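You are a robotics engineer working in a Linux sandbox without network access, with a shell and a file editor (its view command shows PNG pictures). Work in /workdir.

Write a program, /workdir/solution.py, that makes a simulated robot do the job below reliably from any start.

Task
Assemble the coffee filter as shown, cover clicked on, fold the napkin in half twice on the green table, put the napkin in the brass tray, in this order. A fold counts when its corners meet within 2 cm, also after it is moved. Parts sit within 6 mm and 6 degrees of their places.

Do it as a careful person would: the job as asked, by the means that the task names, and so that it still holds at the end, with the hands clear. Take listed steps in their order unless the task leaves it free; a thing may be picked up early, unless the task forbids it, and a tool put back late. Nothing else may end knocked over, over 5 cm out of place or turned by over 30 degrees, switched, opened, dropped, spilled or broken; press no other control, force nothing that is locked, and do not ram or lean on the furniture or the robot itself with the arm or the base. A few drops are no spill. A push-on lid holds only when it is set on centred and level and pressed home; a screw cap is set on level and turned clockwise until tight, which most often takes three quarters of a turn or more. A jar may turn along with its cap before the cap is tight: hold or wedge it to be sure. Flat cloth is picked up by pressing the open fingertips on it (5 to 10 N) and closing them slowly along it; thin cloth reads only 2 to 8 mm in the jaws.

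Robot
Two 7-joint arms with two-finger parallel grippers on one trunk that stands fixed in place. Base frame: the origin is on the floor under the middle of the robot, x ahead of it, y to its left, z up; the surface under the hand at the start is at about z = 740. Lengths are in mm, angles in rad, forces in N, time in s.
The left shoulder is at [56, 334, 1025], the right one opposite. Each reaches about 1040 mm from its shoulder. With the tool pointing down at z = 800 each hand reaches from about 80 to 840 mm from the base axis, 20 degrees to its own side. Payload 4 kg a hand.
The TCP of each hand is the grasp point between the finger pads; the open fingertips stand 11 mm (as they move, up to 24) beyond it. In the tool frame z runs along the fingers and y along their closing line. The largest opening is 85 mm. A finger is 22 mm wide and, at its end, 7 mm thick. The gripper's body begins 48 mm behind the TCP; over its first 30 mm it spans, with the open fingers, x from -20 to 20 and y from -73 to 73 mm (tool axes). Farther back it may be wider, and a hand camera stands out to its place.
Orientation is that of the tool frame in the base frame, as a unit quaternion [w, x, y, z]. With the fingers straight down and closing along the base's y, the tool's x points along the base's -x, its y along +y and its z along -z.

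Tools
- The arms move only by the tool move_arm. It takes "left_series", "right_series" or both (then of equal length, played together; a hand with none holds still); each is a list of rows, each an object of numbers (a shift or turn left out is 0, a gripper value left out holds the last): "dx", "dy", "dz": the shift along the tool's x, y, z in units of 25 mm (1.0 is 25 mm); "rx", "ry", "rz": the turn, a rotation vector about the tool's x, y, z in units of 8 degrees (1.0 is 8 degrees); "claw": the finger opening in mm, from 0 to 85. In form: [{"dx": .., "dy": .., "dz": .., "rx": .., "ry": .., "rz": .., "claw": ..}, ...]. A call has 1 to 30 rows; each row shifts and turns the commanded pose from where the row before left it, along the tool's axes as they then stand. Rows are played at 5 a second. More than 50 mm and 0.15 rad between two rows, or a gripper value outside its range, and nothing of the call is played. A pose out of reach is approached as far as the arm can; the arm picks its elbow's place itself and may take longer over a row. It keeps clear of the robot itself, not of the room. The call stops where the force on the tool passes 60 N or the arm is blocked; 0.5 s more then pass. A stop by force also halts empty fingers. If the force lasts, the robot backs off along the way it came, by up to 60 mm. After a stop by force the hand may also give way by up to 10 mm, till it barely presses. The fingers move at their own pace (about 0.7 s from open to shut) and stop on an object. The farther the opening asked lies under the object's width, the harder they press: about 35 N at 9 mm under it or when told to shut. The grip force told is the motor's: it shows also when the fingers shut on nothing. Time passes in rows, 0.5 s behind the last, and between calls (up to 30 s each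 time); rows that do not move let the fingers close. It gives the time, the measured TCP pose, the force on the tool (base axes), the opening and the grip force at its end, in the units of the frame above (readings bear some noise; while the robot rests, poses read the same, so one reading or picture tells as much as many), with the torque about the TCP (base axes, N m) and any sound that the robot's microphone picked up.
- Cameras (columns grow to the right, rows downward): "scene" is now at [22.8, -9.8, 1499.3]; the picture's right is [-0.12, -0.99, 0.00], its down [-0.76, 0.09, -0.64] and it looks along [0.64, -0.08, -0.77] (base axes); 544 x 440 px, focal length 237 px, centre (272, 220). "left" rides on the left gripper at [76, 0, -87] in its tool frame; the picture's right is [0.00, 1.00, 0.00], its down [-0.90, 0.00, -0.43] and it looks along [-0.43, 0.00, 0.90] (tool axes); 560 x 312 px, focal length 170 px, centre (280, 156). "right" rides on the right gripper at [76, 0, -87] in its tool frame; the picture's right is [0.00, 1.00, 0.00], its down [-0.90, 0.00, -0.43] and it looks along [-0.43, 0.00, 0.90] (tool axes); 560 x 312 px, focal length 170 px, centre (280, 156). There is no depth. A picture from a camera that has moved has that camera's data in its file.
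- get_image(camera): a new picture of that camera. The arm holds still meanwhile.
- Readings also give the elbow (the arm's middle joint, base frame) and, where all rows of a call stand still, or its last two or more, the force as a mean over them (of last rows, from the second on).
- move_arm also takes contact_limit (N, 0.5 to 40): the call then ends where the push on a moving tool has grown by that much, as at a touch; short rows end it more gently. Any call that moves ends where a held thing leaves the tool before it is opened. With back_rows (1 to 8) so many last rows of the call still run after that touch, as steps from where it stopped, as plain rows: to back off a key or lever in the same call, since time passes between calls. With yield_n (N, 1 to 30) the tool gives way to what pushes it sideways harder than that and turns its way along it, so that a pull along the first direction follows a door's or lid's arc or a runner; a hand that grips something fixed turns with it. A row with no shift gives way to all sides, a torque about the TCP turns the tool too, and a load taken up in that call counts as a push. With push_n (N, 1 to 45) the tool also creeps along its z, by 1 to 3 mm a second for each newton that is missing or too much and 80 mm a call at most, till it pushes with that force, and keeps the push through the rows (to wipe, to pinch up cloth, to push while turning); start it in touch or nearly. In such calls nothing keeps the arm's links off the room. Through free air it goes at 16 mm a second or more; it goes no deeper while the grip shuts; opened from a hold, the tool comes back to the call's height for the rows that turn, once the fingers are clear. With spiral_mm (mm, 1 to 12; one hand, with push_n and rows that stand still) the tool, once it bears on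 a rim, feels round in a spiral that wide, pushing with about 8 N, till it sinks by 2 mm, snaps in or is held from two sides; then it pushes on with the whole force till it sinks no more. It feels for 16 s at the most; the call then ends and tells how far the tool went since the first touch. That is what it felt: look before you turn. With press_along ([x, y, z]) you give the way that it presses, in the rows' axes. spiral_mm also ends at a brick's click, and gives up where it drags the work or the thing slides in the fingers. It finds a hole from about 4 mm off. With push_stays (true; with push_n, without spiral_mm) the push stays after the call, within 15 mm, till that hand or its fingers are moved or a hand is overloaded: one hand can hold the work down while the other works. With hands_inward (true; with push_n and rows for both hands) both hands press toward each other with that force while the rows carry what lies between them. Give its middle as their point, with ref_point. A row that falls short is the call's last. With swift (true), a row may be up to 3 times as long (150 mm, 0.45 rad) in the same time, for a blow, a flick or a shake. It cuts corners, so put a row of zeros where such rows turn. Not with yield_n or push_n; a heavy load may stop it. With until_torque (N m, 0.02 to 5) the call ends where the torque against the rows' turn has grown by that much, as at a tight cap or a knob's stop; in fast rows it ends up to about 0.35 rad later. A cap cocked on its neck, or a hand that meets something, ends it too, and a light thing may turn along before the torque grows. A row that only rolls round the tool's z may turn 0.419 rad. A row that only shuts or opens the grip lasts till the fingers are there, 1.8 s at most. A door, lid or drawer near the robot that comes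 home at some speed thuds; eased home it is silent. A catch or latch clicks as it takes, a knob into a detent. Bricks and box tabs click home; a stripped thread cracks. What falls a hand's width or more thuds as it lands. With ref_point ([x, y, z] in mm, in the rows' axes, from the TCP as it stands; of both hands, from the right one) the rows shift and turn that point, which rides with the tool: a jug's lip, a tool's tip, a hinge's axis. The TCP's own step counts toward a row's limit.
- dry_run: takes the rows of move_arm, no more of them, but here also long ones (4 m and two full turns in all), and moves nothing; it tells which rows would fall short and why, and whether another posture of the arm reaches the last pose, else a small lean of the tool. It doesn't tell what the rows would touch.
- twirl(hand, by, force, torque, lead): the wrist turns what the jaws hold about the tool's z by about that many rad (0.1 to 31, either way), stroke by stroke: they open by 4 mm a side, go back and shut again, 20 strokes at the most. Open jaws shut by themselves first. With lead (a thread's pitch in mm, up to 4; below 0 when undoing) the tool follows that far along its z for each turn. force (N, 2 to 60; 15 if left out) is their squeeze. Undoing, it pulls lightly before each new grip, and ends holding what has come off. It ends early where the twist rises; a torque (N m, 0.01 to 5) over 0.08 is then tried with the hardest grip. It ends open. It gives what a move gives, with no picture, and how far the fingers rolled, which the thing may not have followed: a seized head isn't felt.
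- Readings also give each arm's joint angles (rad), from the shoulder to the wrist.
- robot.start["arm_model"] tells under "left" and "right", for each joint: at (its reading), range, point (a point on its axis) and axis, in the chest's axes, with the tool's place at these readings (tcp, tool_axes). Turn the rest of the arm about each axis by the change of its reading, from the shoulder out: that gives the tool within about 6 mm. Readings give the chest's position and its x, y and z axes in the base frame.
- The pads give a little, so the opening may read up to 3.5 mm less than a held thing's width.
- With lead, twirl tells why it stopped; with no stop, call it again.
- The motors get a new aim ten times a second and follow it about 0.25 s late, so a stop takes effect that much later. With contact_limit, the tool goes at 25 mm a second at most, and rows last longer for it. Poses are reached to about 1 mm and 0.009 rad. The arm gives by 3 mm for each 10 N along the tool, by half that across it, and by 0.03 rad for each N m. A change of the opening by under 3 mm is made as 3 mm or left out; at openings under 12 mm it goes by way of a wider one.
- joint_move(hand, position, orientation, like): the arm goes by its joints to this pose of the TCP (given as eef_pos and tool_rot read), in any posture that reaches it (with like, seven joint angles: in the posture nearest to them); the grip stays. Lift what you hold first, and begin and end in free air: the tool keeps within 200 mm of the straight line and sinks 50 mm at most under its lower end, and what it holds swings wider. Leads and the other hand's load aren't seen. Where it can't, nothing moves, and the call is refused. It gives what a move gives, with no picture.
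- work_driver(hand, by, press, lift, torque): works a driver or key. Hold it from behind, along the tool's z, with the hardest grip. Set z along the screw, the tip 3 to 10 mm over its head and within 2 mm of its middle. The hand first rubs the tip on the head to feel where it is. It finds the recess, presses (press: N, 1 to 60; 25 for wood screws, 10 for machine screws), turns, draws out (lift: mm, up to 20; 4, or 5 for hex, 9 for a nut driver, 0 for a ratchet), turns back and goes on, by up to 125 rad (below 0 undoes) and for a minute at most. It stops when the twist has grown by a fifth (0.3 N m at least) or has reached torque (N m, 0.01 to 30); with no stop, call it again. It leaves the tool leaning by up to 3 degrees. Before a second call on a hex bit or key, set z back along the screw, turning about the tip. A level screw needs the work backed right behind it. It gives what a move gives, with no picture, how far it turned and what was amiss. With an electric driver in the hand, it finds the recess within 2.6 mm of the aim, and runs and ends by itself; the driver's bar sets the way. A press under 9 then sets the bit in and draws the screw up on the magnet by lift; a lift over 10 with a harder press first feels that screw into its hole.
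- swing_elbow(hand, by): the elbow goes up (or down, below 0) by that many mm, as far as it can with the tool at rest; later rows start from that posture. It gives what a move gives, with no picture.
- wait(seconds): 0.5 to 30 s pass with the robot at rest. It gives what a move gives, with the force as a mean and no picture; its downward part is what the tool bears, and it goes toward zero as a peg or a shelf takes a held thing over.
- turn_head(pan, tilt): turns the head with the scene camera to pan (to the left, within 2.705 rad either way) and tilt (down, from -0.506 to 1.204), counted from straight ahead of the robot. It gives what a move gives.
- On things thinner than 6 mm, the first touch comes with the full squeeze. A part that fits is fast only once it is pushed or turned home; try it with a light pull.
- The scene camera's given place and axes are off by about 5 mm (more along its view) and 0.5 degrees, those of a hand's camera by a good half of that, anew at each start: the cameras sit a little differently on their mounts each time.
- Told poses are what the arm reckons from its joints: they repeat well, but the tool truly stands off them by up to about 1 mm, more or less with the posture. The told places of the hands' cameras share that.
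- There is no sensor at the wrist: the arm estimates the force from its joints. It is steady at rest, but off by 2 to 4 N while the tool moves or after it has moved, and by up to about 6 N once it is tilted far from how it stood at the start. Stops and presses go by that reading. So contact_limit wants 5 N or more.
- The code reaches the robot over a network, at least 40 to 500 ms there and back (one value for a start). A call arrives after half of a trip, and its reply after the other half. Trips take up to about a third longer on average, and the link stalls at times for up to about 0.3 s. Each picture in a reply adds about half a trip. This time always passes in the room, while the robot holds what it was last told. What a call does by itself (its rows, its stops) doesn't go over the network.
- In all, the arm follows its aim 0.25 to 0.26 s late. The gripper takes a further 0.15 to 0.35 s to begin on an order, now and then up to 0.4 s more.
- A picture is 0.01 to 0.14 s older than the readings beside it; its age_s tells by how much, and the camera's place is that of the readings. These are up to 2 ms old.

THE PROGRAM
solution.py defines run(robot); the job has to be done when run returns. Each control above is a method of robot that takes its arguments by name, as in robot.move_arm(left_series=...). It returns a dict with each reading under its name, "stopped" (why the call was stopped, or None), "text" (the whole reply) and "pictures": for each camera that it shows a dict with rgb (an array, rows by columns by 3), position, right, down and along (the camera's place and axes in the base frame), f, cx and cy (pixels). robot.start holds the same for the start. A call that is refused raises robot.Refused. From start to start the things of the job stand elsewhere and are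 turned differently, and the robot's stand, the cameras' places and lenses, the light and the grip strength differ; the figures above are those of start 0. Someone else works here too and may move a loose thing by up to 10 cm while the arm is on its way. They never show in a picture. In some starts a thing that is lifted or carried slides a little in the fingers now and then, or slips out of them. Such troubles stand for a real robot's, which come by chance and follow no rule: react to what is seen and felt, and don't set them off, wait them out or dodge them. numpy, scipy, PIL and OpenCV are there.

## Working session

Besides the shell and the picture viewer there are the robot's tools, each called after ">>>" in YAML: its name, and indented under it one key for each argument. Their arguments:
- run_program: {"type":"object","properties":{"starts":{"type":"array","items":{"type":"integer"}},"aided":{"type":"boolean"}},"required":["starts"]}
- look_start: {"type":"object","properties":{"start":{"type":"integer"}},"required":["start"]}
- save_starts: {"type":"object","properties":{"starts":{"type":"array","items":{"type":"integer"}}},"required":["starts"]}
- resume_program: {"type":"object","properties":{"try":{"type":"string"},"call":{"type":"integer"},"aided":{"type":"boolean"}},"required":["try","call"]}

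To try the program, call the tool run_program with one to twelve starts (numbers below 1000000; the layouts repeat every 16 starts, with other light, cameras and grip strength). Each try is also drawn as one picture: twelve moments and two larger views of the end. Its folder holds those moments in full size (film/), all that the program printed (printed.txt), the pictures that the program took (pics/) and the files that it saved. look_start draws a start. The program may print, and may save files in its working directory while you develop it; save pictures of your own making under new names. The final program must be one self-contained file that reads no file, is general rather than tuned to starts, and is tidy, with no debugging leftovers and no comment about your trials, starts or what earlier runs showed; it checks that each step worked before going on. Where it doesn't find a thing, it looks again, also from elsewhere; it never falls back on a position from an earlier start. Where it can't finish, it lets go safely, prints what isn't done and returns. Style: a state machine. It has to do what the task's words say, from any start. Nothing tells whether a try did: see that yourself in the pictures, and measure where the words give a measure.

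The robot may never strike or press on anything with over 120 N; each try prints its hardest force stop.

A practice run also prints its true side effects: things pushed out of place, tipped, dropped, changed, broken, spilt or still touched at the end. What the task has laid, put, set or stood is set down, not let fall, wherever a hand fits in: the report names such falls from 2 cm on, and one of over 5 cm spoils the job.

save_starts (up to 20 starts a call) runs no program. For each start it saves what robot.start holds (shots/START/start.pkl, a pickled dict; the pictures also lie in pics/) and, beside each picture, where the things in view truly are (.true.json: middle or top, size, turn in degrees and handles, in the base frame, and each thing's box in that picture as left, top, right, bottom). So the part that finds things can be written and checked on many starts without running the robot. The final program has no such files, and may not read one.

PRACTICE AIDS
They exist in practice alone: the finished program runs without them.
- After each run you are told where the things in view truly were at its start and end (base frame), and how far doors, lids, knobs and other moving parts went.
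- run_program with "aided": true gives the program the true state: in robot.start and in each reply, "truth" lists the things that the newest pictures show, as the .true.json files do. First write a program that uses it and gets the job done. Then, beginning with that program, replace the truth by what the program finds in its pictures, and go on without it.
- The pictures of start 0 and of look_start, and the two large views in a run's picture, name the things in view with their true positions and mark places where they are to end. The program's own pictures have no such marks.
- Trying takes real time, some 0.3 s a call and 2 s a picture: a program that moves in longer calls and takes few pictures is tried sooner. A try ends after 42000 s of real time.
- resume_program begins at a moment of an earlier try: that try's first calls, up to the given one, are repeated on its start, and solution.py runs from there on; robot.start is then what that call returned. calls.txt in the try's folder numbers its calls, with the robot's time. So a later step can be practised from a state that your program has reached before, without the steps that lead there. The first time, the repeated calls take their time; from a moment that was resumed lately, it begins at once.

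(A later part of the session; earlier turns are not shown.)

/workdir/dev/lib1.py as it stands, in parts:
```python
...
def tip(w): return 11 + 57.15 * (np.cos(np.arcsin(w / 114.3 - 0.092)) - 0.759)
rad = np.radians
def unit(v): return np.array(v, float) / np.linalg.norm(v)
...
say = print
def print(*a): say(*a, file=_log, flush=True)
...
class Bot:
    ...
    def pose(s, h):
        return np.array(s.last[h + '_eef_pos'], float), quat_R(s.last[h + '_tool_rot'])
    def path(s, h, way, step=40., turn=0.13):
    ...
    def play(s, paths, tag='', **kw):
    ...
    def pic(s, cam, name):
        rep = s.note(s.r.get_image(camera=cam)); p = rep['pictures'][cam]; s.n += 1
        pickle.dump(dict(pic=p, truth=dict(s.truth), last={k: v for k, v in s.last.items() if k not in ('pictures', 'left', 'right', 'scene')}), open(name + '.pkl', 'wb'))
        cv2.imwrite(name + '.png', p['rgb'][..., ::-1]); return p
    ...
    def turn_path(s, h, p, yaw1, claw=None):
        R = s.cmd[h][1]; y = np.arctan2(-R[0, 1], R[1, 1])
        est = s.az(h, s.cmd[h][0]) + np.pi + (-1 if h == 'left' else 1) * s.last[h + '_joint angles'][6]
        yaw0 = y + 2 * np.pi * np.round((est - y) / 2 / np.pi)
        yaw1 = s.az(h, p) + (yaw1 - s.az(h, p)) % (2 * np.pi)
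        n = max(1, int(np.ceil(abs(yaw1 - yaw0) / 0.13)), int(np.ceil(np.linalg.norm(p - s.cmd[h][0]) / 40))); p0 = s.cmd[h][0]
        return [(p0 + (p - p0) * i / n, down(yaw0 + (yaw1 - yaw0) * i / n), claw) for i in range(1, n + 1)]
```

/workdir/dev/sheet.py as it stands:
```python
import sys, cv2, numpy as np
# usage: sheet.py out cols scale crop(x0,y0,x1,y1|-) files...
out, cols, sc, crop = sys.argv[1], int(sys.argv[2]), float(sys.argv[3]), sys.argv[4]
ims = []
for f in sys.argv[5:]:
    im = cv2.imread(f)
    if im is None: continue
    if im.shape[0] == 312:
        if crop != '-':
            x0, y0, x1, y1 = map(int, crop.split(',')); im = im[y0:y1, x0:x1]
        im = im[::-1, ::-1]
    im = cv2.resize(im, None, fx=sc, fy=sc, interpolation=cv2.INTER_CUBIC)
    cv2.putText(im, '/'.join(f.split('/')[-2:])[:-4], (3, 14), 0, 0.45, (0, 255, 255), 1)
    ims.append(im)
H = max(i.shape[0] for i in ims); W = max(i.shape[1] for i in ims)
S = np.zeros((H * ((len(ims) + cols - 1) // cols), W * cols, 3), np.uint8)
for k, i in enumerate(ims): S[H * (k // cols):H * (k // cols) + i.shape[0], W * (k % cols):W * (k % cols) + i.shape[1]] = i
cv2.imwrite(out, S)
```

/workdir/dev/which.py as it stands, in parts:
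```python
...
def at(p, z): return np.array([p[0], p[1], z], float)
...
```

>>> run_program:
  starts: [11,13,9,12]
  aided: true

```text
start 11: the program ran to its end; ended at 33 s after 19 calls; force stops 0; side effects: none; picture: runs/009_start11/film.png
truly, at the start (base frame, mm): drip saucer middle [534.0, 221.0, 746.0], turned -116.0 degrees; filter pot middle [665.0, 299.0, 770.0], turned 151.0 degrees; coffee chamber middle [536.0, 412.0, 773.0], turned -111.0 degrees; plunger middle [376.0, 403.0, 756.0], turned 156.0 degrees; filter cover middle [481.0, 330.0, 752.0], turned 94.0 degrees; napkin middle [532.0, -63.0, 740.0], its own corners [[359.0, 118.0, 741.0], [355.0, -225.0, 741.0], [696.0, -237.0, 741.0], [701.0, 107.0, 741.0]], 100% lying open; green table top [662.0, -50.0, 740.0], turned -90.0 degrees; tray top [555.0, -387.0, 744.0], turned -105.0 degrees; leaflet middle [835.0, 66.0, 873.0], turned -86.0 degrees; brass tray middle [555.0, -387.0, 751.0], turned -105.0 degrees; coffee beaker middle [830.0, -300.0, 775.0], turned 90.0 degrees
truly, at the end (base frame, mm): drip saucer middle [534.0, 221.0, 746.0], turned -116.0 degrees; filter pot middle [665.0, 299.0, 770.0], turned 151.0 degrees; coffee chamber middle [536.0, 412.0, 773.0], turned -111.0 degrees; plunger middle [376.0, 403.0, 756.0], turned 156.0 degrees; filter cover middle [481.0, 330.0, 752.0], turned 94.0 degrees; napkin middle [520.0, -61.0, 742.0], its own corners [[599.0, 118.0, 741.0], [599.0, -226.0, 741.0], [600.0, -234.0, 741.0], [604.0, 109.0, 742.0]], 54% lying open; green table top [662.0, -50.0, 740.0], turned -90.0 degrees; tray top [555.0, -387.0, 744.0], turned -105.0 degrees; brass tray middle [555.0, -387.0, 751.0], turned -105.0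 degrees; leaflet middle [835.0, 66.0, 873.0], turned -86.0 degrees; coffee beaker middle [830.0, -300.0, 775.0], turned 90.0 degrees; cooling bowl middle [820.0, -420.0, 759.0], turned 90.0 degrees
{'w0': 56, 'side': 16}
pinch w 3.7 g 3 n -146  19    0 f  149  17    0 | w 4.0 g 3 n -149  15   -0 f  149  17   -0
hang  w 1.9 g20 n   -1  21 -151 f   10  12 -150 | w 1.9 g20 n    3  11 -154 f    8  20 -152
laid  w 1.9 g20 n  145  24  -12 f  149  15  -10 | w 1.9 g20 n  148   7  -12 f  149  16  -12
result top-bottom [[5, -9, 1], [1, 8, 0]] 757.0

start 13: the program ran to its end; ended at 27 s after 18 calls; force stops 0; side effects: none; picture: runs/009_start13/film.png
truly, at the start (base frame, mm): drip saucer middle [486.0, 215.0, 746.0], turned 154.0 degrees; filter pot middle [757.0, 227.0, 770.0], turned -60.0 degrees; coffee chamber middle [591.0, 443.0, 773.0], turned 85.0 degrees; plunger middle [632.0, 279.0, 756.0], turned -2.0 degrees; filter cover middle [461.0, 332.0, 752.0], turned 127.0 degrees; napkin middle [643.0, -51.0, 740.0], its own corners [[472.0, 131.0, 741.0], [464.0, -212.0, 741.0], [805.0, -227.0, 741.0], [814.0, 116.0, 741.0]], 100% lying open; green table top [713.0, -50.0, 740.0], turned -90.0 degrees; tray top [605.0, -447.0, 744.0], turned -120.0 degrees; brass tray middle [605.0, -447.0, 751.0], turned -120.0 degrees
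truly, at the end (base frame, mm): drip saucer middle [486.0, 215.0, 746.0], turned 154.0 degrees; filter pot middle [757.0, 227.0, 770.0], turned -60.0 degrees; coffee chamber middle [591.0, 443.0, 773.0], turned 85.0 degrees; plunger middle [632.0, 279.0, 756.0], turned -2.0 degrees; filter cover middle [461.0, 332.0, 752.0], turned 127.0 degrees; napkin middle [522.0, -44.0, 742.0], its own corners [[600.0, 134.0, 741.0], [599.0, -210.0, 741.0], [599.0, -217.0, 742.0], [604.0, 127.0, 742.0]], 51% lying open; green table top [713.0, -50.0, 740.0], turned -90.0 degrees; tray top [605.0, -447.0, 744.0], turned -120.0 degrees; brass tray middle [605.0, -447.0, 751.0], turned -120.0 degrees; coffee beaker middle [880.0, -300.0, 775.0], turned 90.0 degrees; leaflet middle [939.0, 157.0, 873.0], turned -87.0 degrees; cooling bowl middle [870.0, -420.0, 759.0], turned 90.0 degrees
{'w0': 70, 'side': 16}
pinch w 3.3 g 2 n -136  17   -0 f  132  18   -0 | w 3.3 g 5 n -136  17   -0 f  136  15   -0
hang  w 2.9 g25 n    2  21 -135 f    7  13 -134 | w 3.3 g 6 n   -5  11 -138 f    2  19 -136
laid  w 2.9 g26 n  125  25  -12 f  131  18  -11 | w 3.3 g 5 n  132   8  -11 f  134  15  -10
result top-bottom [[4, -7, 1], [0, 7, 1]] 756.0

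start 9: the program ran to its end; ended at 36 s after 19 calls; force stops 0; side effects: none; picture: runs/009_start9/film.png
truly, at the start (base frame, mm): drip saucer middle [650.0, 302.0, 746.0], turned 10.0 degrees; filter pot middle [634.0, 467.0, 770.0], turned 102.0 degrees; coffee chamber middle [385.0, 354.0, 773.0], turned 152.0 degrees; plunger middle [542.0, 271.0, 756.0], turned -29.0 degrees; filter cover middle [418.0, 506.0, 752.0], turned -131.0 degrees; napkin middle [555.0, 23.0, 740.0], its own corners [[371.0, 192.0, 741.0], [389.0, -150.0, 741.0], [730.0, -139.0, 741.0], [712.0, 203.0, 741.0]], 100% lying open; green table top [662.0, 50.0, 740.0], turned -90.0 degrees; tray top [460.0, -294.0, 744.0], turned -91.0 degrees; brass tray middle [460.0, -294.0, 751.0], turned -91.0 degrees; leaflet middle [832.0, 348.0, 873.0], turned -89.0 degrees
truly, at the end (base frame, mm): drip saucer middle [650.0, 302.0, 746.0], turned 10.0 degrees; filter pot middle [634.0, 467.0, 770.0], turned 102.0 degrees; coffee chamber middle [385.0, 354.0, 773.0], turned 152.0 degrees; plunger middle [542.0, 271.0, 756.0], turned -29.0 degrees; filter cover middle [418.0, 506.0, 752.0], turned -131.0 degrees; napkin middle [539.0, 28.0, 742.0], its own corners [[605.0, 212.0, 741.0], [627.0, -132.0, 741.0], [630.0, -139.0, 742.0], [609.0, 203.0, 742.0]], 54% lying open; green table top [662.0, 50.0, 740.0], turned -90.0 degrees; tray top [460.0, -294.0, 744.0], turned -91.0 degrees; brass tray middle [460.0, -294.0, 751.0], turned -91.0 degrees; coffee beaker middle [830.0, -200.0, 775.0], turned 90.0 degrees; leaflet middle [832.0, 348.0, 873.0], turned -89.0 degrees; cooling bowl middle [820.0, -320.0, 759.0], turned 90.0 degrees
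{'w0': 56, 'side': 26}
pinch w 2.0 g29 n -147  28    0 f  148  28    0 | w 4.4 g 4 n -144  27   -0 f  149  26   -0
hang  w 2.0 g28 n    0  34 -151 f   -0  26 -149 | w 2.0 g29 n   -8  19 -155 f   -2  27 -153
laid  w 2.0 g28 n  144  37  -11 f  148  28  -10 | w 2.0 g28 n  148  16  -12 f  151  24  -11
result top-bottom [[4, -9, 1], [3, 7, 1]] 757.0

start 12: the program ran to its end; ended at 27 s after 19 calls; force stops 0; side effects: none; picture: runs/009_start12/film.png
truly, at the start (base frame, mm): drip saucer middle [544.0, 401.0, 746.0], turned 121.0 degrees; filter pot middle [539.0, 513.0, 770.0], turned 11.0 degrees; coffee chamber middle [558.0, 288.0, 773.0], turned -69.0 degrees; plunger middle [417.0, 409.0, 756.0], turned 37.0 degrees; filter cover middle [317.0, 372.0, 752.0], turned -67.0 degrees; napkin middle [442.0, 27.0, 740.0], its own corners [[278.0, 216.0, 741.0], [257.0, -127.0, 741.0], [598.0, -154.0, 741.0], [619.0, 189.0, 741.0]], 100% lying open; green table top [562.0, 50.0, 740.0], turned -90.0 degrees; tray top [434.0, -329.0, 744.0], turned -89.0 degrees
truly, at the end (base frame, mm): drip saucer middle [544.0, 401.0, 746.0], turned 121.0 degrees; filter pot middle [539.0, 513.0, 770.0], turned 11.0 degrees; coffee chamber middle [558.0, 288.0, 773.0], turned -69.0 degrees; plunger middle [417.0, 409.0, 756.0], turned 37.0 degrees; filter cover middle [317.0, 372.0, 752.0], turned -67.0 degrees; napkin middle [429.0, 30.0, 742.0], its own corners [[515.0, 206.0, 741.0], [500.0, -138.0, 741.0], [501.0, -147.0, 742.0], [522.0, 196.0, 742.0]], 54% lying open; green table top [562.0, 50.0, 740.0], turned -90.0 degrees; tray top [434.0, -329.0, 744.0], turned -89.0 degrees; brass tray middle [434.0, -329.0, 751.0], turned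 -89.0 degrees; leaflet middle [750.0, 254.0, 873.0], turned -84.0 degrees; coffee beaker middle [730.0, -200.0, 775.0], turned 90.0 degrees; cooling bowl middle [720.0, -320.0, 759.0], turned 90.0 degrees
{'w0': 44, 'side': 16}
pinch w 2.0 g31 n -149  18    0 f  148  16    0 | w 2.0 g31 n -149  16    0 f  149  18    0
hang  w 2.0 g31 n    0  22 -151 f    1  13 -150 | w 2.0 g31 n   -6  10 -154 f   -1  18 -151
laid  w 2.0 g30 n  141  24  -12 f  149  15  -11 | w 2.0 g31 n  148   8  -12 f  149  16  -11
result top-bottom [[8, -9, 1], [2, 9, 1]] 756.0
```

```bash
cd /workdir; F=""; for s in 11 13 9 12; do R=runs/009_start$s; grep '|' $R/log.txt; F="$F $R/l[134].png $R/r[134].png"; done; python3 dev/sheet.py pics/v.png 6 0.95 120,40,440,260 $F
```

```text
(no output)
```

View /workdir/pics/v.png

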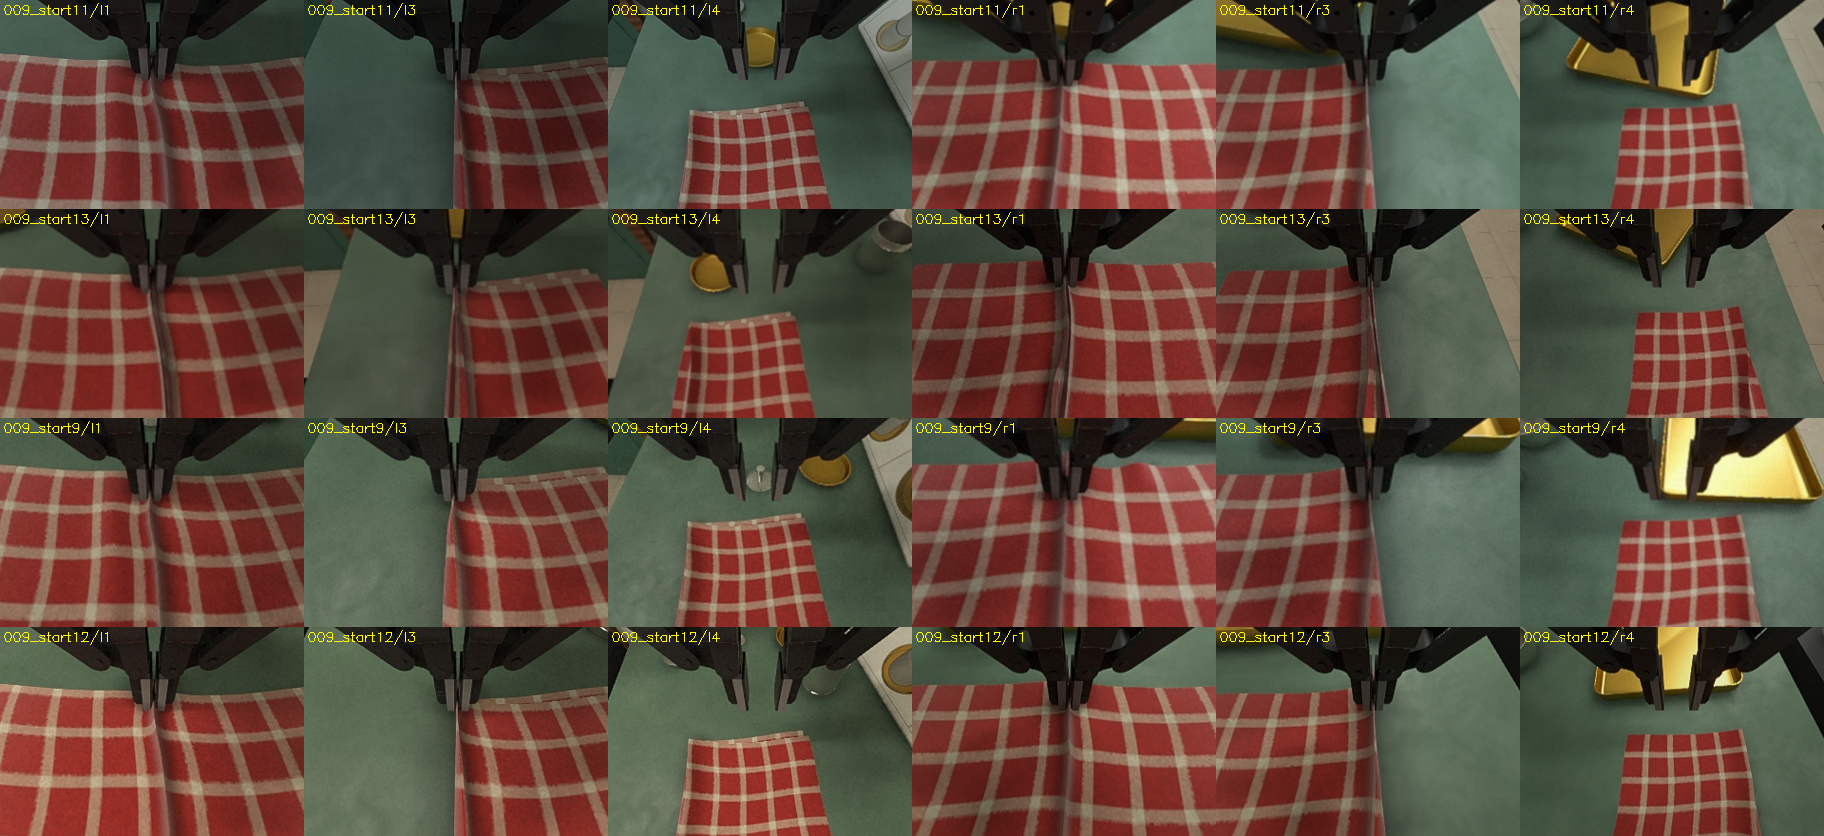

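```bash
cd /workdir; ls; ls dev runs; cat dev/lib1.py dev/which.py dev/e8.py
```

```text
dev
pics
runs
shots
solution.py
start0
dev:
e1.py
e2.py
e3.py
e4.py
e5.py
e6.py
e7.py
e8.py
lib0.py
lib1.py
sheet.py
which.py

runs:
002_start4
003_start4
004_start1
004_start11
004_start4
005_start11
006_start11
006_start12
006_start13
006_start9
007_start11
008_start11
008_start12
008_start13
008_start9
009_start11
009_start12
009_start13
009_start9
import numpy as np, cv2, pickle, time
from scipy.spatial.transform import Rotation as Rot

def quat_R(q):
    return Rot.from_quat([q[1], q[2], q[3], q[0]]).as_matrix()
def R_quat(R):
    x, y, z, w = Rot.from_matrix(R).as_quat(); return [float(v) for v in (w, x, y, z)]
DOWN = np.diag([-1., 1., -1.])
CAM = np.array([76., 0, -87])
def rv(v): return Rot.from_rotvec(np.array(v, float)).as_matrix()
def down(yaw=0., pitch=0., roll=0.):
    return rv([0, 0, yaw]) @ rv([0, -pitch, 0]) @ rv([roll, 0, 0]) @ DOWN
def tip(w): return 11 + 57.15 * (np.cos(np.arcsin(w / 114.3 - 0.092)) - 0.759)
rad = np.radians
def unit(v): return np.array(v, float) / np.linalg.norm(v)
_log = open('log.txt', 'w')
say = print
def print(*a): say(*a, file=_log, flush=True)
KNOWN = ('time', 'left_', 'right_', 'chest', 'head', 'left joints', 'right joints')

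class Bot:
    def __init__(s, robot):
        s.r = robot; s.last = robot.start; s.truth = {}; s.n = 0
        s.note(robot.start)
        s.cmd = {h: s.pose(h) for h in ('left', 'right')}
    def note(s, rep):
        if 'left_eef_pos' in rep: s.last = rep
        for t in rep.get('truth') or []: s.truth[t['name']] = t
        return rep
    def pose(s, h):
        return np.array(s.last[h + '_eef_pos'], float), quat_R(s.last[h + '_tool_rot'])
    def path(s, h, way, step=40., turn=0.13):
        p, R = s.cmd[h]; out = []
        for w in way:
            p1 = np.array(w[0], float); R1 = R if len(w) < 2 or w[1] is None else w[1]
            r = Rot.from_matrix(R.T @ R1).as_rotvec()
            n = max(1, int(np.ceil(max(np.linalg.norm(p1 - p) / step, np.linalg.norm(r) / turn))))
            for i in range(1, n + 1):
                out.append((p + (p1 - p) * i / n, R @ rv(r * i / n), w[2] if len(w) > 2 else None))
            p, R = p1, R1
        return out
    def rows(s, h, poses):
        p, R = s.cmd[h]; rows = []
        for p1, R1, claw in poses:
            t = R.T @ (p1 - p) / 25.; r = Rot.from_matrix(R.T @ R1).as_rotvec() / rad(8)
            row = dict(zip(('dx', 'dy', 'dz', 'rx', 'ry', 'rz'), map(float, [*t, *r])))
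            if claw is not None: row['claw'] = float(claw)
            rows.append(row); p, R = p1, R1
        return rows
    def play(s, paths, tag='', **kw):
        n = max(map(len, paths.values()))
        paths = {h: list(v) + [v[-1]] * (n - len(v)) for h, v in paths.items()}
        for i in range(0, n, 30):
            part = {h: v[i:i + 30] for h, v in paths.items()}
            rep = s.note(s.r.move_arm(**{h + '_series': s.rows(h, v) for h, v in part.items()}, **kw)); s.n += 1
            for h, v in part.items():
                s.cmd[h] = v[-1][:2]
                if rep['stopped']:
                    k = int(np.argmin([np.linalg.norm(q[0] - s.pose(h)[0]) for q in v]))
                    s.cmd[h] = (s.pose(h)[0], v[k][1])
            if rep['stopped']: break
        s.show(rep, paths, tag)
        return rep
    def show(s, rep, hands, tag=''):
        for h in hands:
            p, R = s.pose(h)
            print(f"#{s.n} {rep['time']} {tag} {h} at {p} err {np.round(p - s.cmd[h][0], 1)} {np.round(np.degrees(Rot.from_matrix(R @ s.cmd[h][1].T).magnitude()), 1)}deg F {rep[h + '_force']} w {rep[h + '_grip_width']} g {rep[h + '_grip_force']}")
        for l in rep['text'].split('\n'):
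            if not l.startswith(KNOWN): print('    |', l[:110])
    def go(s, h, p, R=None, claw=None, step=40., tag='go', **kw):
        return s.play({h: s.path(h, [(p, R, claw)], step)}, tag, **kw)
    def claw(s, h, ws, tag='claw', **kw):
        return s.play({h: [(*s.cmd[h], w) for w in ws]}, tag, **kw)
    def pic(s, cam, name):
        rep = s.note(s.r.get_image(camera=cam)); p = rep['pictures'][cam]; s.n += 1
        pickle.dump(dict(pic=p, truth=dict(s.truth), last={k: v for k, v in s.last.items() if k not in ('pictures', 'left', 'right', 'scene')}), open(name + '.pkl', 'wb'))
        cv2.imwrite(name + '.png', p['rgb'][..., ::-1]); return p
    def nap(s):
        t = s.truth['napkin']; c = np.array(t['own_corners']); print('   NAP', c.astype(int).tolist(), 'top', t['top_z'], 'open', t['lies_open'], {k: v for k, v in t.items() if k not in ('name', 'corners', 'own_corners', 'top_z', 'lies_open', 'centre')})
    def corners(s):
        c = np.array(s.truth['napkin']['own_corners']); m = c.mean(0)
        if not hasattr(s, 'idx'):
            f = lambda a, b: np.argmax((c - m) @ [a, b, 0])
            s.idx = dict(nl=f(-1, 1), nr=f(-1, -1), fl=f(1, 1), fr=f(1, -1))
        return {k: c[i] for k, i in s.idx.items()}
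    def az(s, h, p): return np.arctan2(p[1] - (334 if h == 'left' else -334), p[0] - 58)
    def turn_path(s, h, p, yaw1, claw=None):
        R = s.cmd[h][1]; y = np.arctan2(-R[0, 1], R[1, 1])
        est = s.az(h, s.cmd[h][0]) + np.pi + (-1 if h == 'left' else 1) * s.last[h + '_joint angles'][6]
        yaw0 = y + 2 * np.pi * np.round((est - y) / 2 / np.pi)
        yaw1 = s.az(h, p) + (yaw1 - s.az(h, p)) % (2 * np.pi)
        n = max(1, int(np.ceil(abs(yaw1 - yaw0) / 0.13)), int(np.ceil(np.linalg.norm(p - s.cmd[h][0]) / 40))); p0 = s.cmd[h][0]
        return [(p0 + (p - p0) * i / n, down(yaw0 + (yaw1 - yaw0) * i / n), claw) for i in range(1, n + 1)]

NAPC = {0: [642.0, -95.0], 1: [467.0, -62.0], 2: [460.0, 22.0], 3: [619.0, 38.0], 4: [609.0, -9.0], 5: [679.0, -12.0], 6: [458.0, 67.0], 7: [457.0, 80.0], 8: [522.0, 89.0], 9: [555.0, 23.0], 10: [552.0, 74.0], 11: [532.0, -63.0], 12: [442.0, 27.0], 13: [643.0, -51.0], 14: [554.0, 88.0], 15: [609.0, 79.0]}
def which(b): return min(NAPC, key=lambda s: np.linalg.norm(np.array(NAPC[s]) - b.truth['napkin']['centre'][:2]))
Z = np.array([0, 0, 1.])
def at(p, z): return np.array([p[0], p[1], z], float)
def arc(p0, p1, height, n=16):
    return [p0 + (p1 - p0) * (1 - np.cos(t)) / 2 + Z * height * np.sin(t) ** 1.3 for t in np.linspace(0, np.pi, n + 1)[1:].clip(0, np.pi - 1e-9)]
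def gaps(b, tag):
    C = b.corners(); b.nap()
    say(tag, 'nl-fl', (C['nl'] - C['fl']).astype(int), 'nr-fr', (C['nr'] - C['fr']).astype(int), 'fr-fl', (C['fr'] - C['fl']).astype(int),
        'max', int(max(np.linalg.norm(p - q) for p in C.values() for q in C.values())))
H = ('left', 'right')
VAR = {11: dict(w0=56, side=16), 13: dict(w0=70, side=16), 9: dict(w0=56, side=26), 12: dict(w0=44, side=16)}
sg = dict(left=1, right=-1)
def pinch(b, g, W0, push=8):
    z0 = 741 + tip(W0)
    b.play({h: b.path(h, [(at(g[h], z0 + 12),), (at(g[h], z0 + 5),), (at(g[h], z0 + 1.5),)]) for h in g}, 'down')
    ws = [W0] * 3 + list(np.linspace(W0, 13, int((W0 - 13) / 5.5) + 2)[1:]) + [0]
    b.play({h: [(*b.cmd[h], w) for w in ws] for h in g}, 'pinch', push_n=push)
    for h in g: b.cmd[h] = (at(b.cmd[h][0], b.pose(h)[0][2] - 4.5), b.cmd[h][1])
def run(robot):
    b = Bot(robot); V = VAR[which(b)]; C = b.corners(); say(V)
    u = unit(C['fr'] + C['fl'] - C['nr'] - C['nl']); u[2] = 0; v = np.cross(Z, u); a = np.arctan2(u[1], u[0])
    W0 = V['w0']; N = dict(left='nl', right='nr'); F = dict(left='fl', right='fr')
    def rel(tag):
        C = b.corners(); o = []
        for h in H:
            p, R = b.pose(h); t = p + R[:, 2] * 24.5; e = C[N[h]] - t; f = C[F[h]] - t
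            o.append(f"w{b.last[h + '_grip_width']:4.1f} g{b.last[h + '_grip_force']:2.0f} n {e @ u:4.0f} {e @ v * sg[h]:3.0f} {e[2]:4.0f} f {f @ u:4.0f} {f @ v * sg[h]:3.0f} {f[2]:4.0f}")
        say(f'{tag:5}', ' | '.join(o))
    g = {h: (C[N[h]] + C[F[h]]) / 2 - sg[h] * V['side'] * v for h in H}
    b.play({h: b.turn_path(h, at(g[h], 900), a + sg[h] * rad(90), W0) for h in H}, 'to')
    b.pic('left', 'l0'); b.pic('right', 'r0')
    pinch(b, g, W0)
    b.pic('left', 'l1'); b.pic('right', 'r1'); rel('pinch')
    m = (g['left'] + g['right']) / 2; xc = min(m[0], 545); s0 = u * (xc - m[0] + 125)
    b.play({h: b.path(h, [(at(g[h], 800),), (at(g[h], 940),), (at(g[h] + s0, 950),)], 25) for h in H}, 'lift')
    for h in H: b.cmd[h] = (b.pose(h)[0], b.cmd[h][1])
    b.pic('scene', 's0'); b.pic('left', 'l2'); b.pic('right', 'r2'); rel('hang')
    b.play({h: b.path(h, [(at(g[h] + s0 - u * s, 764.5 + z),) for s, z in [(10, 160), (45, 135), (185, 14), (200, 12)]], 20) for h in H}, 'lay')
    b.pic('left', 'l3'); b.pic('right', 'r3'); rel('laid')
    b.play({h: [(*b.cmd[h], 20)] for h in H}, 'open')
    b.play({h: b.path(h, [(b.cmd[h][0] + Z * 40,), (b.cmd[h][0] + Z * 100 + u * 80,)], 25) for h in H}, 'up')
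    b.pic('left', 'l4'); b.pic('right', 'r4'); C = b.corners()
    say('result top-bottom', [[round(float(x)) for x in ((C[F[h]] - C[N[h]]) @ u, (C[F[h]] - C[N[h]]) @ v * sg[h], C[F[h]][2] - 741)] for h in H], b.truth['napkin']['top_z'])
```

View /workdir/start0/pics/000_scene.png

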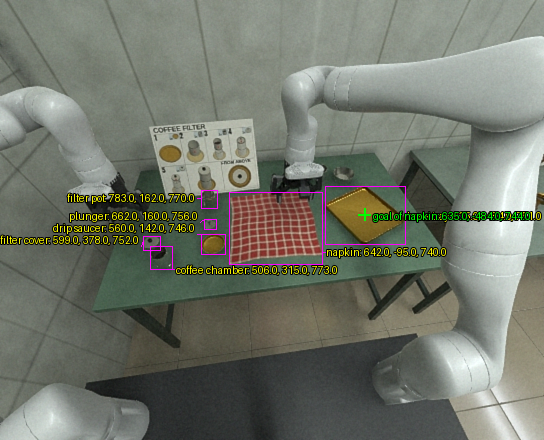

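```bash
cd /workdir; cat runs/009_start11/calls.txt | cut -c1-150; tail -5 runs/009_start11/log.txt; python3 -c "
import pickle
for s in (9,11,12,13):
    d=pickle.load(open(f'runs/009_start{s}/r4.pkl','rb')); print(d['truth']['napkin']); print(d['truth'].get('brass tray'), [k for k in d['truth']])
print(d['last']['text'])
"; for s in 9 12 13; do tail -1 runs/009_start$s/calls.txt | cut -c1-100; done
```

```text
1 6.6 s move_arm
2 8.6 s move_arm
3 8.8 s get_image
4 9.0 s get_image
5 10.9 s move_arm
6 20.7 s move_arm
7 20.9 s get_image
8 21.1 s get_image
9 24.6 s move_arm
10 24.7 s get_image
11 24.9 s get_image
12 25.1 s get_image
13 29.0 s move_arm
14 29.1 s get_image
15 29.4 s get_image
16 30.7 s move_arm
17 32.5 s move_arm
18 32.6 s get_image
19 32.8 s get_image
#13 29.0 lay right at [ 451.1 -213.   777.6] err [ 0.  -0.5  1.1] 0.2deg F [0.4, -0.7, 0.1] w 1.9 g 20.4
#16 30.7 open left at [454.8  99.4 776.8] err [0.3 0.4 0.3] 0.1deg F [3.7, -2.7, 1.7] w 20.1 g 0.0
#16 30.7 open right at [ 451.  -212.8  777.6] err [-0.1 -0.3  1.1] 0.2deg F [0.6, -1.5, 0.1] w 20.1 g 0.0
#17 32.5 up left at [535.3  97.  876.8] err [0.8 0.7 0.3] 0.3deg F [0.6, -2.4, -1.0] w 20.1 g 0.0
#17 32.5 up right at [ 531.2 -215.8  877.2] err [ 0.2 -0.6  0.7] 0.2deg F [-3.0, -1.3, -0.5] w 20.1 g 0.1
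{'name': 'napkin', 'centre': [539.0, 28.0, 742.0], 'corners': [[443.0, 187.0, 753.0], [464.0, -149.0, 753.0], [630.0, -139.0, 742.0], [605.0, 212.0, 741.0]], 'top_z': 757.0, 'own_corners': [[605.0, 212.0, 741.0], [627.0, -132.0, 741.0], [630.0, -139.0, 742.0], [609.0, 203.0, 742.0]], 'lies_open': 0.54}
{'name': 'brass tray', 'centre': [460.0, -294.0, 751.0], 'size': [240.0, 240.0, 22.0], 'yaw': -91.0, 'tilt': 0, 'foot_top_z': [740.0, 762.0]} ['drip saucer', 'filter pot', 'coffee chamber', 'plunger', 'filter cover', 'napkin', 'green table', 'tray', 'brass tray', 'leaflet', 'coffee beaker', 'cooling bowl']
{'name': 'napkin', 'centre': [520.0, -61.0, 742.0], 'corners': [[438.0, 106.0, 754.0], [433.0, -233.0, 751.0], [600.0, -234.0, 741.0], [599.0, 118.0, 741.0]], 'top_z': 757.0, 'own_corners': [[599.0, 118.0, 741.0], [599.0, -226.0, 741.0], [600.0, -234.0, 741.0], [604.0, 109.0, 742.0]], 'lies_open': 0.54}
{'name': 'brass tray', 'centre': [555.0, -387.0, 751.0], 'size': [240.0, 240.0, 22.0], 'yaw': -105.0, 'tilt': 0, 'foot_top_z': [740.0, 762.0]} ['drip saucer', 'filter pot', 'coffee chamber', 'plunger', 'filter cover', 'napkin', 'green table', 'tray', 'leaflet', 'brass tray', 'coffee beaker', 'cooling bowl']
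{'name': 'napkin', 'centre': [429.0, 30.0, 742.0], 'corners': [[335.0, -137.0, 753.0], [501.0, -147.0, 742.0], [515.0, 206.0, 741.0], [356.0, 201.0, 755.0]], 'top_z': 756.0, 'own_corners': [[515.0, 206.0, 741.0], [500.0, -138.0, 741.0], [501.0, -147.0, 742.0], [522.0, 196.0, 742.0]], 'lies_open': 0.54}
{'name': 'brass tray', 'centre': [434.0, -329.0, 751.0], 'size': [240.0, 240.0, 22.0], 'yaw': -89.0, 'tilt': 0, 'foot_top_z': [740.0, 762.0]} ['drip saucer', 'filter pot', 'coffee chamber', 'plunger', 'filter cover', 'napkin', 'green table', 'tray', 'brass tray', 'leaflet', 'coffee beaker', 'cooling bowl']
{'name': 'napkin', 'centre': [522.0, -44.0, 742.0], 'corners': [[448.0, 123.0, 741.0], [446.0, -213.0, 741.0], [599.0, -217.0, 742.0], [600.0, 134.0, 741.0]], 'top_z': 756.0, 'own_corners': [[600.0, 134.0, 741.0], [599.0, -210.0, 741.0], [599.0, -217.0, 742.0], [604.0, 127.0, 742.0]], 'lies_open': 0.51}
{'name': 'brass tray', 'centre': [605.0, -447.0, 751.0], 'size': [240.0, 240.0, 22.0], 'yaw': -120.0, 'tilt': 0, 'foot_top_z': [740.0, 762.0]} ['drip saucer', 'filter pot', 'coffee chamber', 'plunger', 'filter cover', 'napkin', 'green table', 'tray', 'brass tray', 'coffee beaker', 'leaflet', 'cooling bowl']
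time: 26.6
left_eef_pos: [554.7, 111.6, 877.0]
left_tool_rot: [-0.002, -0.692, 0.722, 0.002]
left_force: [0.5, 1.8, 0.1]
left_torque: [-0.21, 0.16, -0.23]
left_grip_width: 19.6
left_grip_force: 0.1
left_joint angles: [0.075, 0.794, -0.628, 1.388, 0.483, 1.119, 0.841]
left_elbow: [357.0, 314.2, 1321.8]
right_eef_pos: [546.8, -199.8, 876.1]
right_tool_rot: [-0.002, 0.722, 0.692, 0.002]
right_force: [0.6, -1.5, 0.9]
right_torque: [-0.01, 0.06, 0.07]
right_grip_width: 20.0
right_grip_force: 0.1
right_joint angles: [0.131, 0.639, -0.202, 1.552, 0.14, 0.965, 1.154]
right_elbow: [307.9, -303.0, 1363.0]
left joints allow a turn about the tool's z of: [2.618, -4.887]
right joints allow a turn about the tool's z of: [5.236, -2.618]
chest position: [-0.0, -0.0, 1024.9]
chest axes: [[1.0, 0.0, -0.0001], [0.0, 1.0, 0.0], [0.0001, 0.0, 1.0]]
head pan, tilt: [-0.072, 0.942]
19 36.0 s get_image
19 27.2 s get_image
18 27.0 s get_image
```

```bash
cd /workdir
cat > dev/e9.py <<'E'
TR = {9: (460, -294), 11: (555, -387), 12: (434, -329), 13: (605, -447)}
VAR = {11: dict(du=0, w0=56, push=8), 13: dict(du=45, w0=56, push=8), 9: dict(du=0, w0=72, push=12), 12: dict(du=20, w0=44, push=10)}
def pinch(b, g, W0, push=8, lay=2):
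    z0 = 740 + 2 * lay + tip(W0)
    b.play({h: b.path(h, [(at(g[h], z0 + 12),), (at(g[h], z0 + 5),), (at(g[h], z0 + 1.5),)]) for h in g}, 'down')
    ws = [W0] * 3 + list(np.linspace(W0, 13, int((W0 - 13) / 5.5) + 2)[1:]) + [0]
    b.play({h: [(*b.cmd[h], w) for w in ws] for h in g}, 'pinch', push_n=push)
    for h in g: b.cmd[h] = (at(b.cmd[h][0], b.pose(h)[0][2] - 4.5), b.cmd[h][1])
def run(robot):
    b = Bot(robot); b.pic('scene', 's')
    st = min(TR, key=lambda s: np.linalg.norm(np.array(TR[s]) - b.truth['brass tray']['centre'][:2])); V = VAR[st]; say(V)
    own = lambda: np.array(b.truth['napkin']['own_corners'])
    O = own(); L = (O[0] + O[3]) / 2; Rr = (O[1] + O[2]) / 2
    v = unit(at(L - Rr, 0)); u = np.cross(v, Z); a = np.arctan2(u[1], u[0])
    m = (L + Rr) / 2 - u * 83; g = m + u * V['du']; h = 'right'; W0 = V['w0']
    def rel(tag):
        p, R = b.pose(h); t = p + R[:, 2] * 24.5; o = (own() - t) @ np.array([u, v, Z]).T
        say(f"{tag:5} w{b.last[h + '_grip_width']:4.1f} g{b.last[h + '_grip_force']:2.0f}", o.round().astype(int).tolist(), b.truth['napkin']['top_z'])
    b.play({'left': b.path('left', [(at(m + v * 330 + u * 0, 960),)])}, 'park')
    b.play({'left': b.turn_path('left', at(m + v * 300, 880), a - rad(90), 85), h: b.turn_path(h, at(g, 900), a + np.pi, W0)}, 'to')
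    b.pic('right', 'r0')
    pinch(b, {h: g}, W0, V['push'])
    b.pic('left', 'l1'); b.pic('right', 'r1'); rel('pinch')
    s0 = v * 90
    b.play({h: b.path(h, [(at(g, 800),), (at(g, 945),), (at(g + s0, 955),)], 25)}, 'lift')
    b.cmd[h] = (b.pose(h)[0], b.cmd[h][1])
    b.pic('scene', 's2'); b.pic('left', 'l2'); b.pic('right', 'r2'); rel('hang')
    b.play({h: b.path(h, [(at(g + s0 - v * s, 764.5 + z),) for s, z in [(10, 160), (45, 135), (185, 18), (200, 16)]], 20)}, 'lay')
    b.pic('left', 'l3'); b.pic('right', 'r3'); rel('laid')
    b.play({h: [(*b.cmd[h], 24)]}, 'open')
    b.play({h: b.path(h, [(b.cmd[h][0] + Z * 40,), (b.cmd[h][0] + Z * 100 + v * 80,)], 25)}, 'up')
    b.pic('left', 'l4'); b.pic('right', 'r4'); rel('done'); O = own()
    say('max', int(max(np.linalg.norm(p - q) for p in O for q in O)), b.truth['napkin']['corners'], b.truth['napkin']['lies_open'])
E
cat dev/lib1.py dev/which.py dev/e9.py > solution.py
```

```text
(no output)
```

>>> resume_program:
  try: "009_start11"
  call: 19
  aided: true

```text
start 11: the program ran to its end; ended at 58 s after 19 calls; force stops 0; side effects: none; picture: runs/010_start11/film.png
truly, at the start (base frame, mm): drip saucer middle [534.0, 221.0, 746.0], turned -116.0 degrees; filter pot middle [665.0, 299.0, 770.0], turned 151.0 degrees; coffee chamber middle [536.0, 412.0, 773.0], turned -111.0 degrees; plunger middle [376.0, 403.0, 756.0], turned 156.0 degrees; filter cover middle [481.0, 330.0, 752.0], turned 94.0 degrees; napkin middle [532.0, -63.0, 740.0], its own corners [[359.0, 118.0, 741.0], [355.0, -225.0, 741.0], [696.0, -237.0, 741.0], [701.0, 107.0, 741.0]], 100% lying open; green table top [662.0, -50.0, 740.0], turned -90.0 degrees; tray top [555.0, -387.0, 744.0],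 turned -105.0 degrees; leaflet middle [835.0, 66.0, 873.0], turned -86.0 degrees; brass tray middle [555.0, -387.0, 751.0], turned -105.0 degrees; coffee beaker middle [830.0, -300.0, 775.0], turned 90.0 degrees
truly, at the end (base frame, mm): drip saucer middle [534.0, 221.0, 746.0], turned -116.0 degrees; filter pot middle [665.0, 299.0, 770.0], turned 151.0 degrees; coffee chamber middle [536.0, 412.0, 773.0], turned -111.0 degrees; plunger middle [376.0, 403.0, 756.0], turned 156.0 degrees; filter cover middle [481.0, 330.0, 752.0], turned 94.0 degrees; napkin middle [504.0, -80.0, 750.0], its own corners [[494.0, 71.0, 741.0], [488.0, -119.0, 741.0], [595.0, -30.0, 741.0], [560.0, -17.0, 747.0]], 30% lying open; green table top [662.0, -50.0, 740.0], turned -90.0 degrees; tray top [555.0, -387.0, 744.0], turned -105.0 degrees; brass tray middle [555.0, -387.0, 751.0], turned -105.0 degrees; leaflet middle [835.0, 66.0, 873.0], turned -86.0 degrees; coffee beaker middle [830.0, -300.0, 775.0], turned 90.0 degrees
{'du': 0, 'w0': 56, 'push': 8}
pinch w12.7 g20 [[80, 154, -1], [84, -145, -1], [87, -148, 0], [86, 145, 0]] 782.0
hang  w12.7 g20 [[31, 43, -189], [-36, -115, -189], [54, 27, -152], [42, 30, -153]] 952.0
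laid  w12.7 g20 [[-25, 239, -15], [-30, 49, -15], [77, 139, -15], [41, 152, -9]] 780.0
done  w23.6 g 0 [[-26, 159, -115], [-31, -31, -115], [76, 59, -115], [41, 72, -109]] 779.0
max 190 [[410.0, -89.0, 741.0], [542.0, -192.0, 755.0], [608.0, -179.0, 756.0], [494.0, 71.0, 741.0]] 0.3
```

```bash
cd /workdir; ls runs | tail -3; cd runs/010_start11; ls; python3 ../../dev/sheet.py /tmp/a.png 3 1 - r0.png r1.png l1.png l2.png r2.png l3.png r3.png l4.png r4.png
```

```text
009_start13
009_start9
010_start11
calls.txt
film
film.png
l1.pkl
l1.png
l2.pkl
l2.png
l3.pkl
l3.png
l4.pkl
l4.png
log.txt
pics
printed.txt
r0.pkl
r0.png
r1.pkl
r1.png
r2.pkl
r2.png
r3.pkl
r3.png
r4.pkl
r4.png
s.pkl
s.png
s2.pkl
s2.png
solution.py
```

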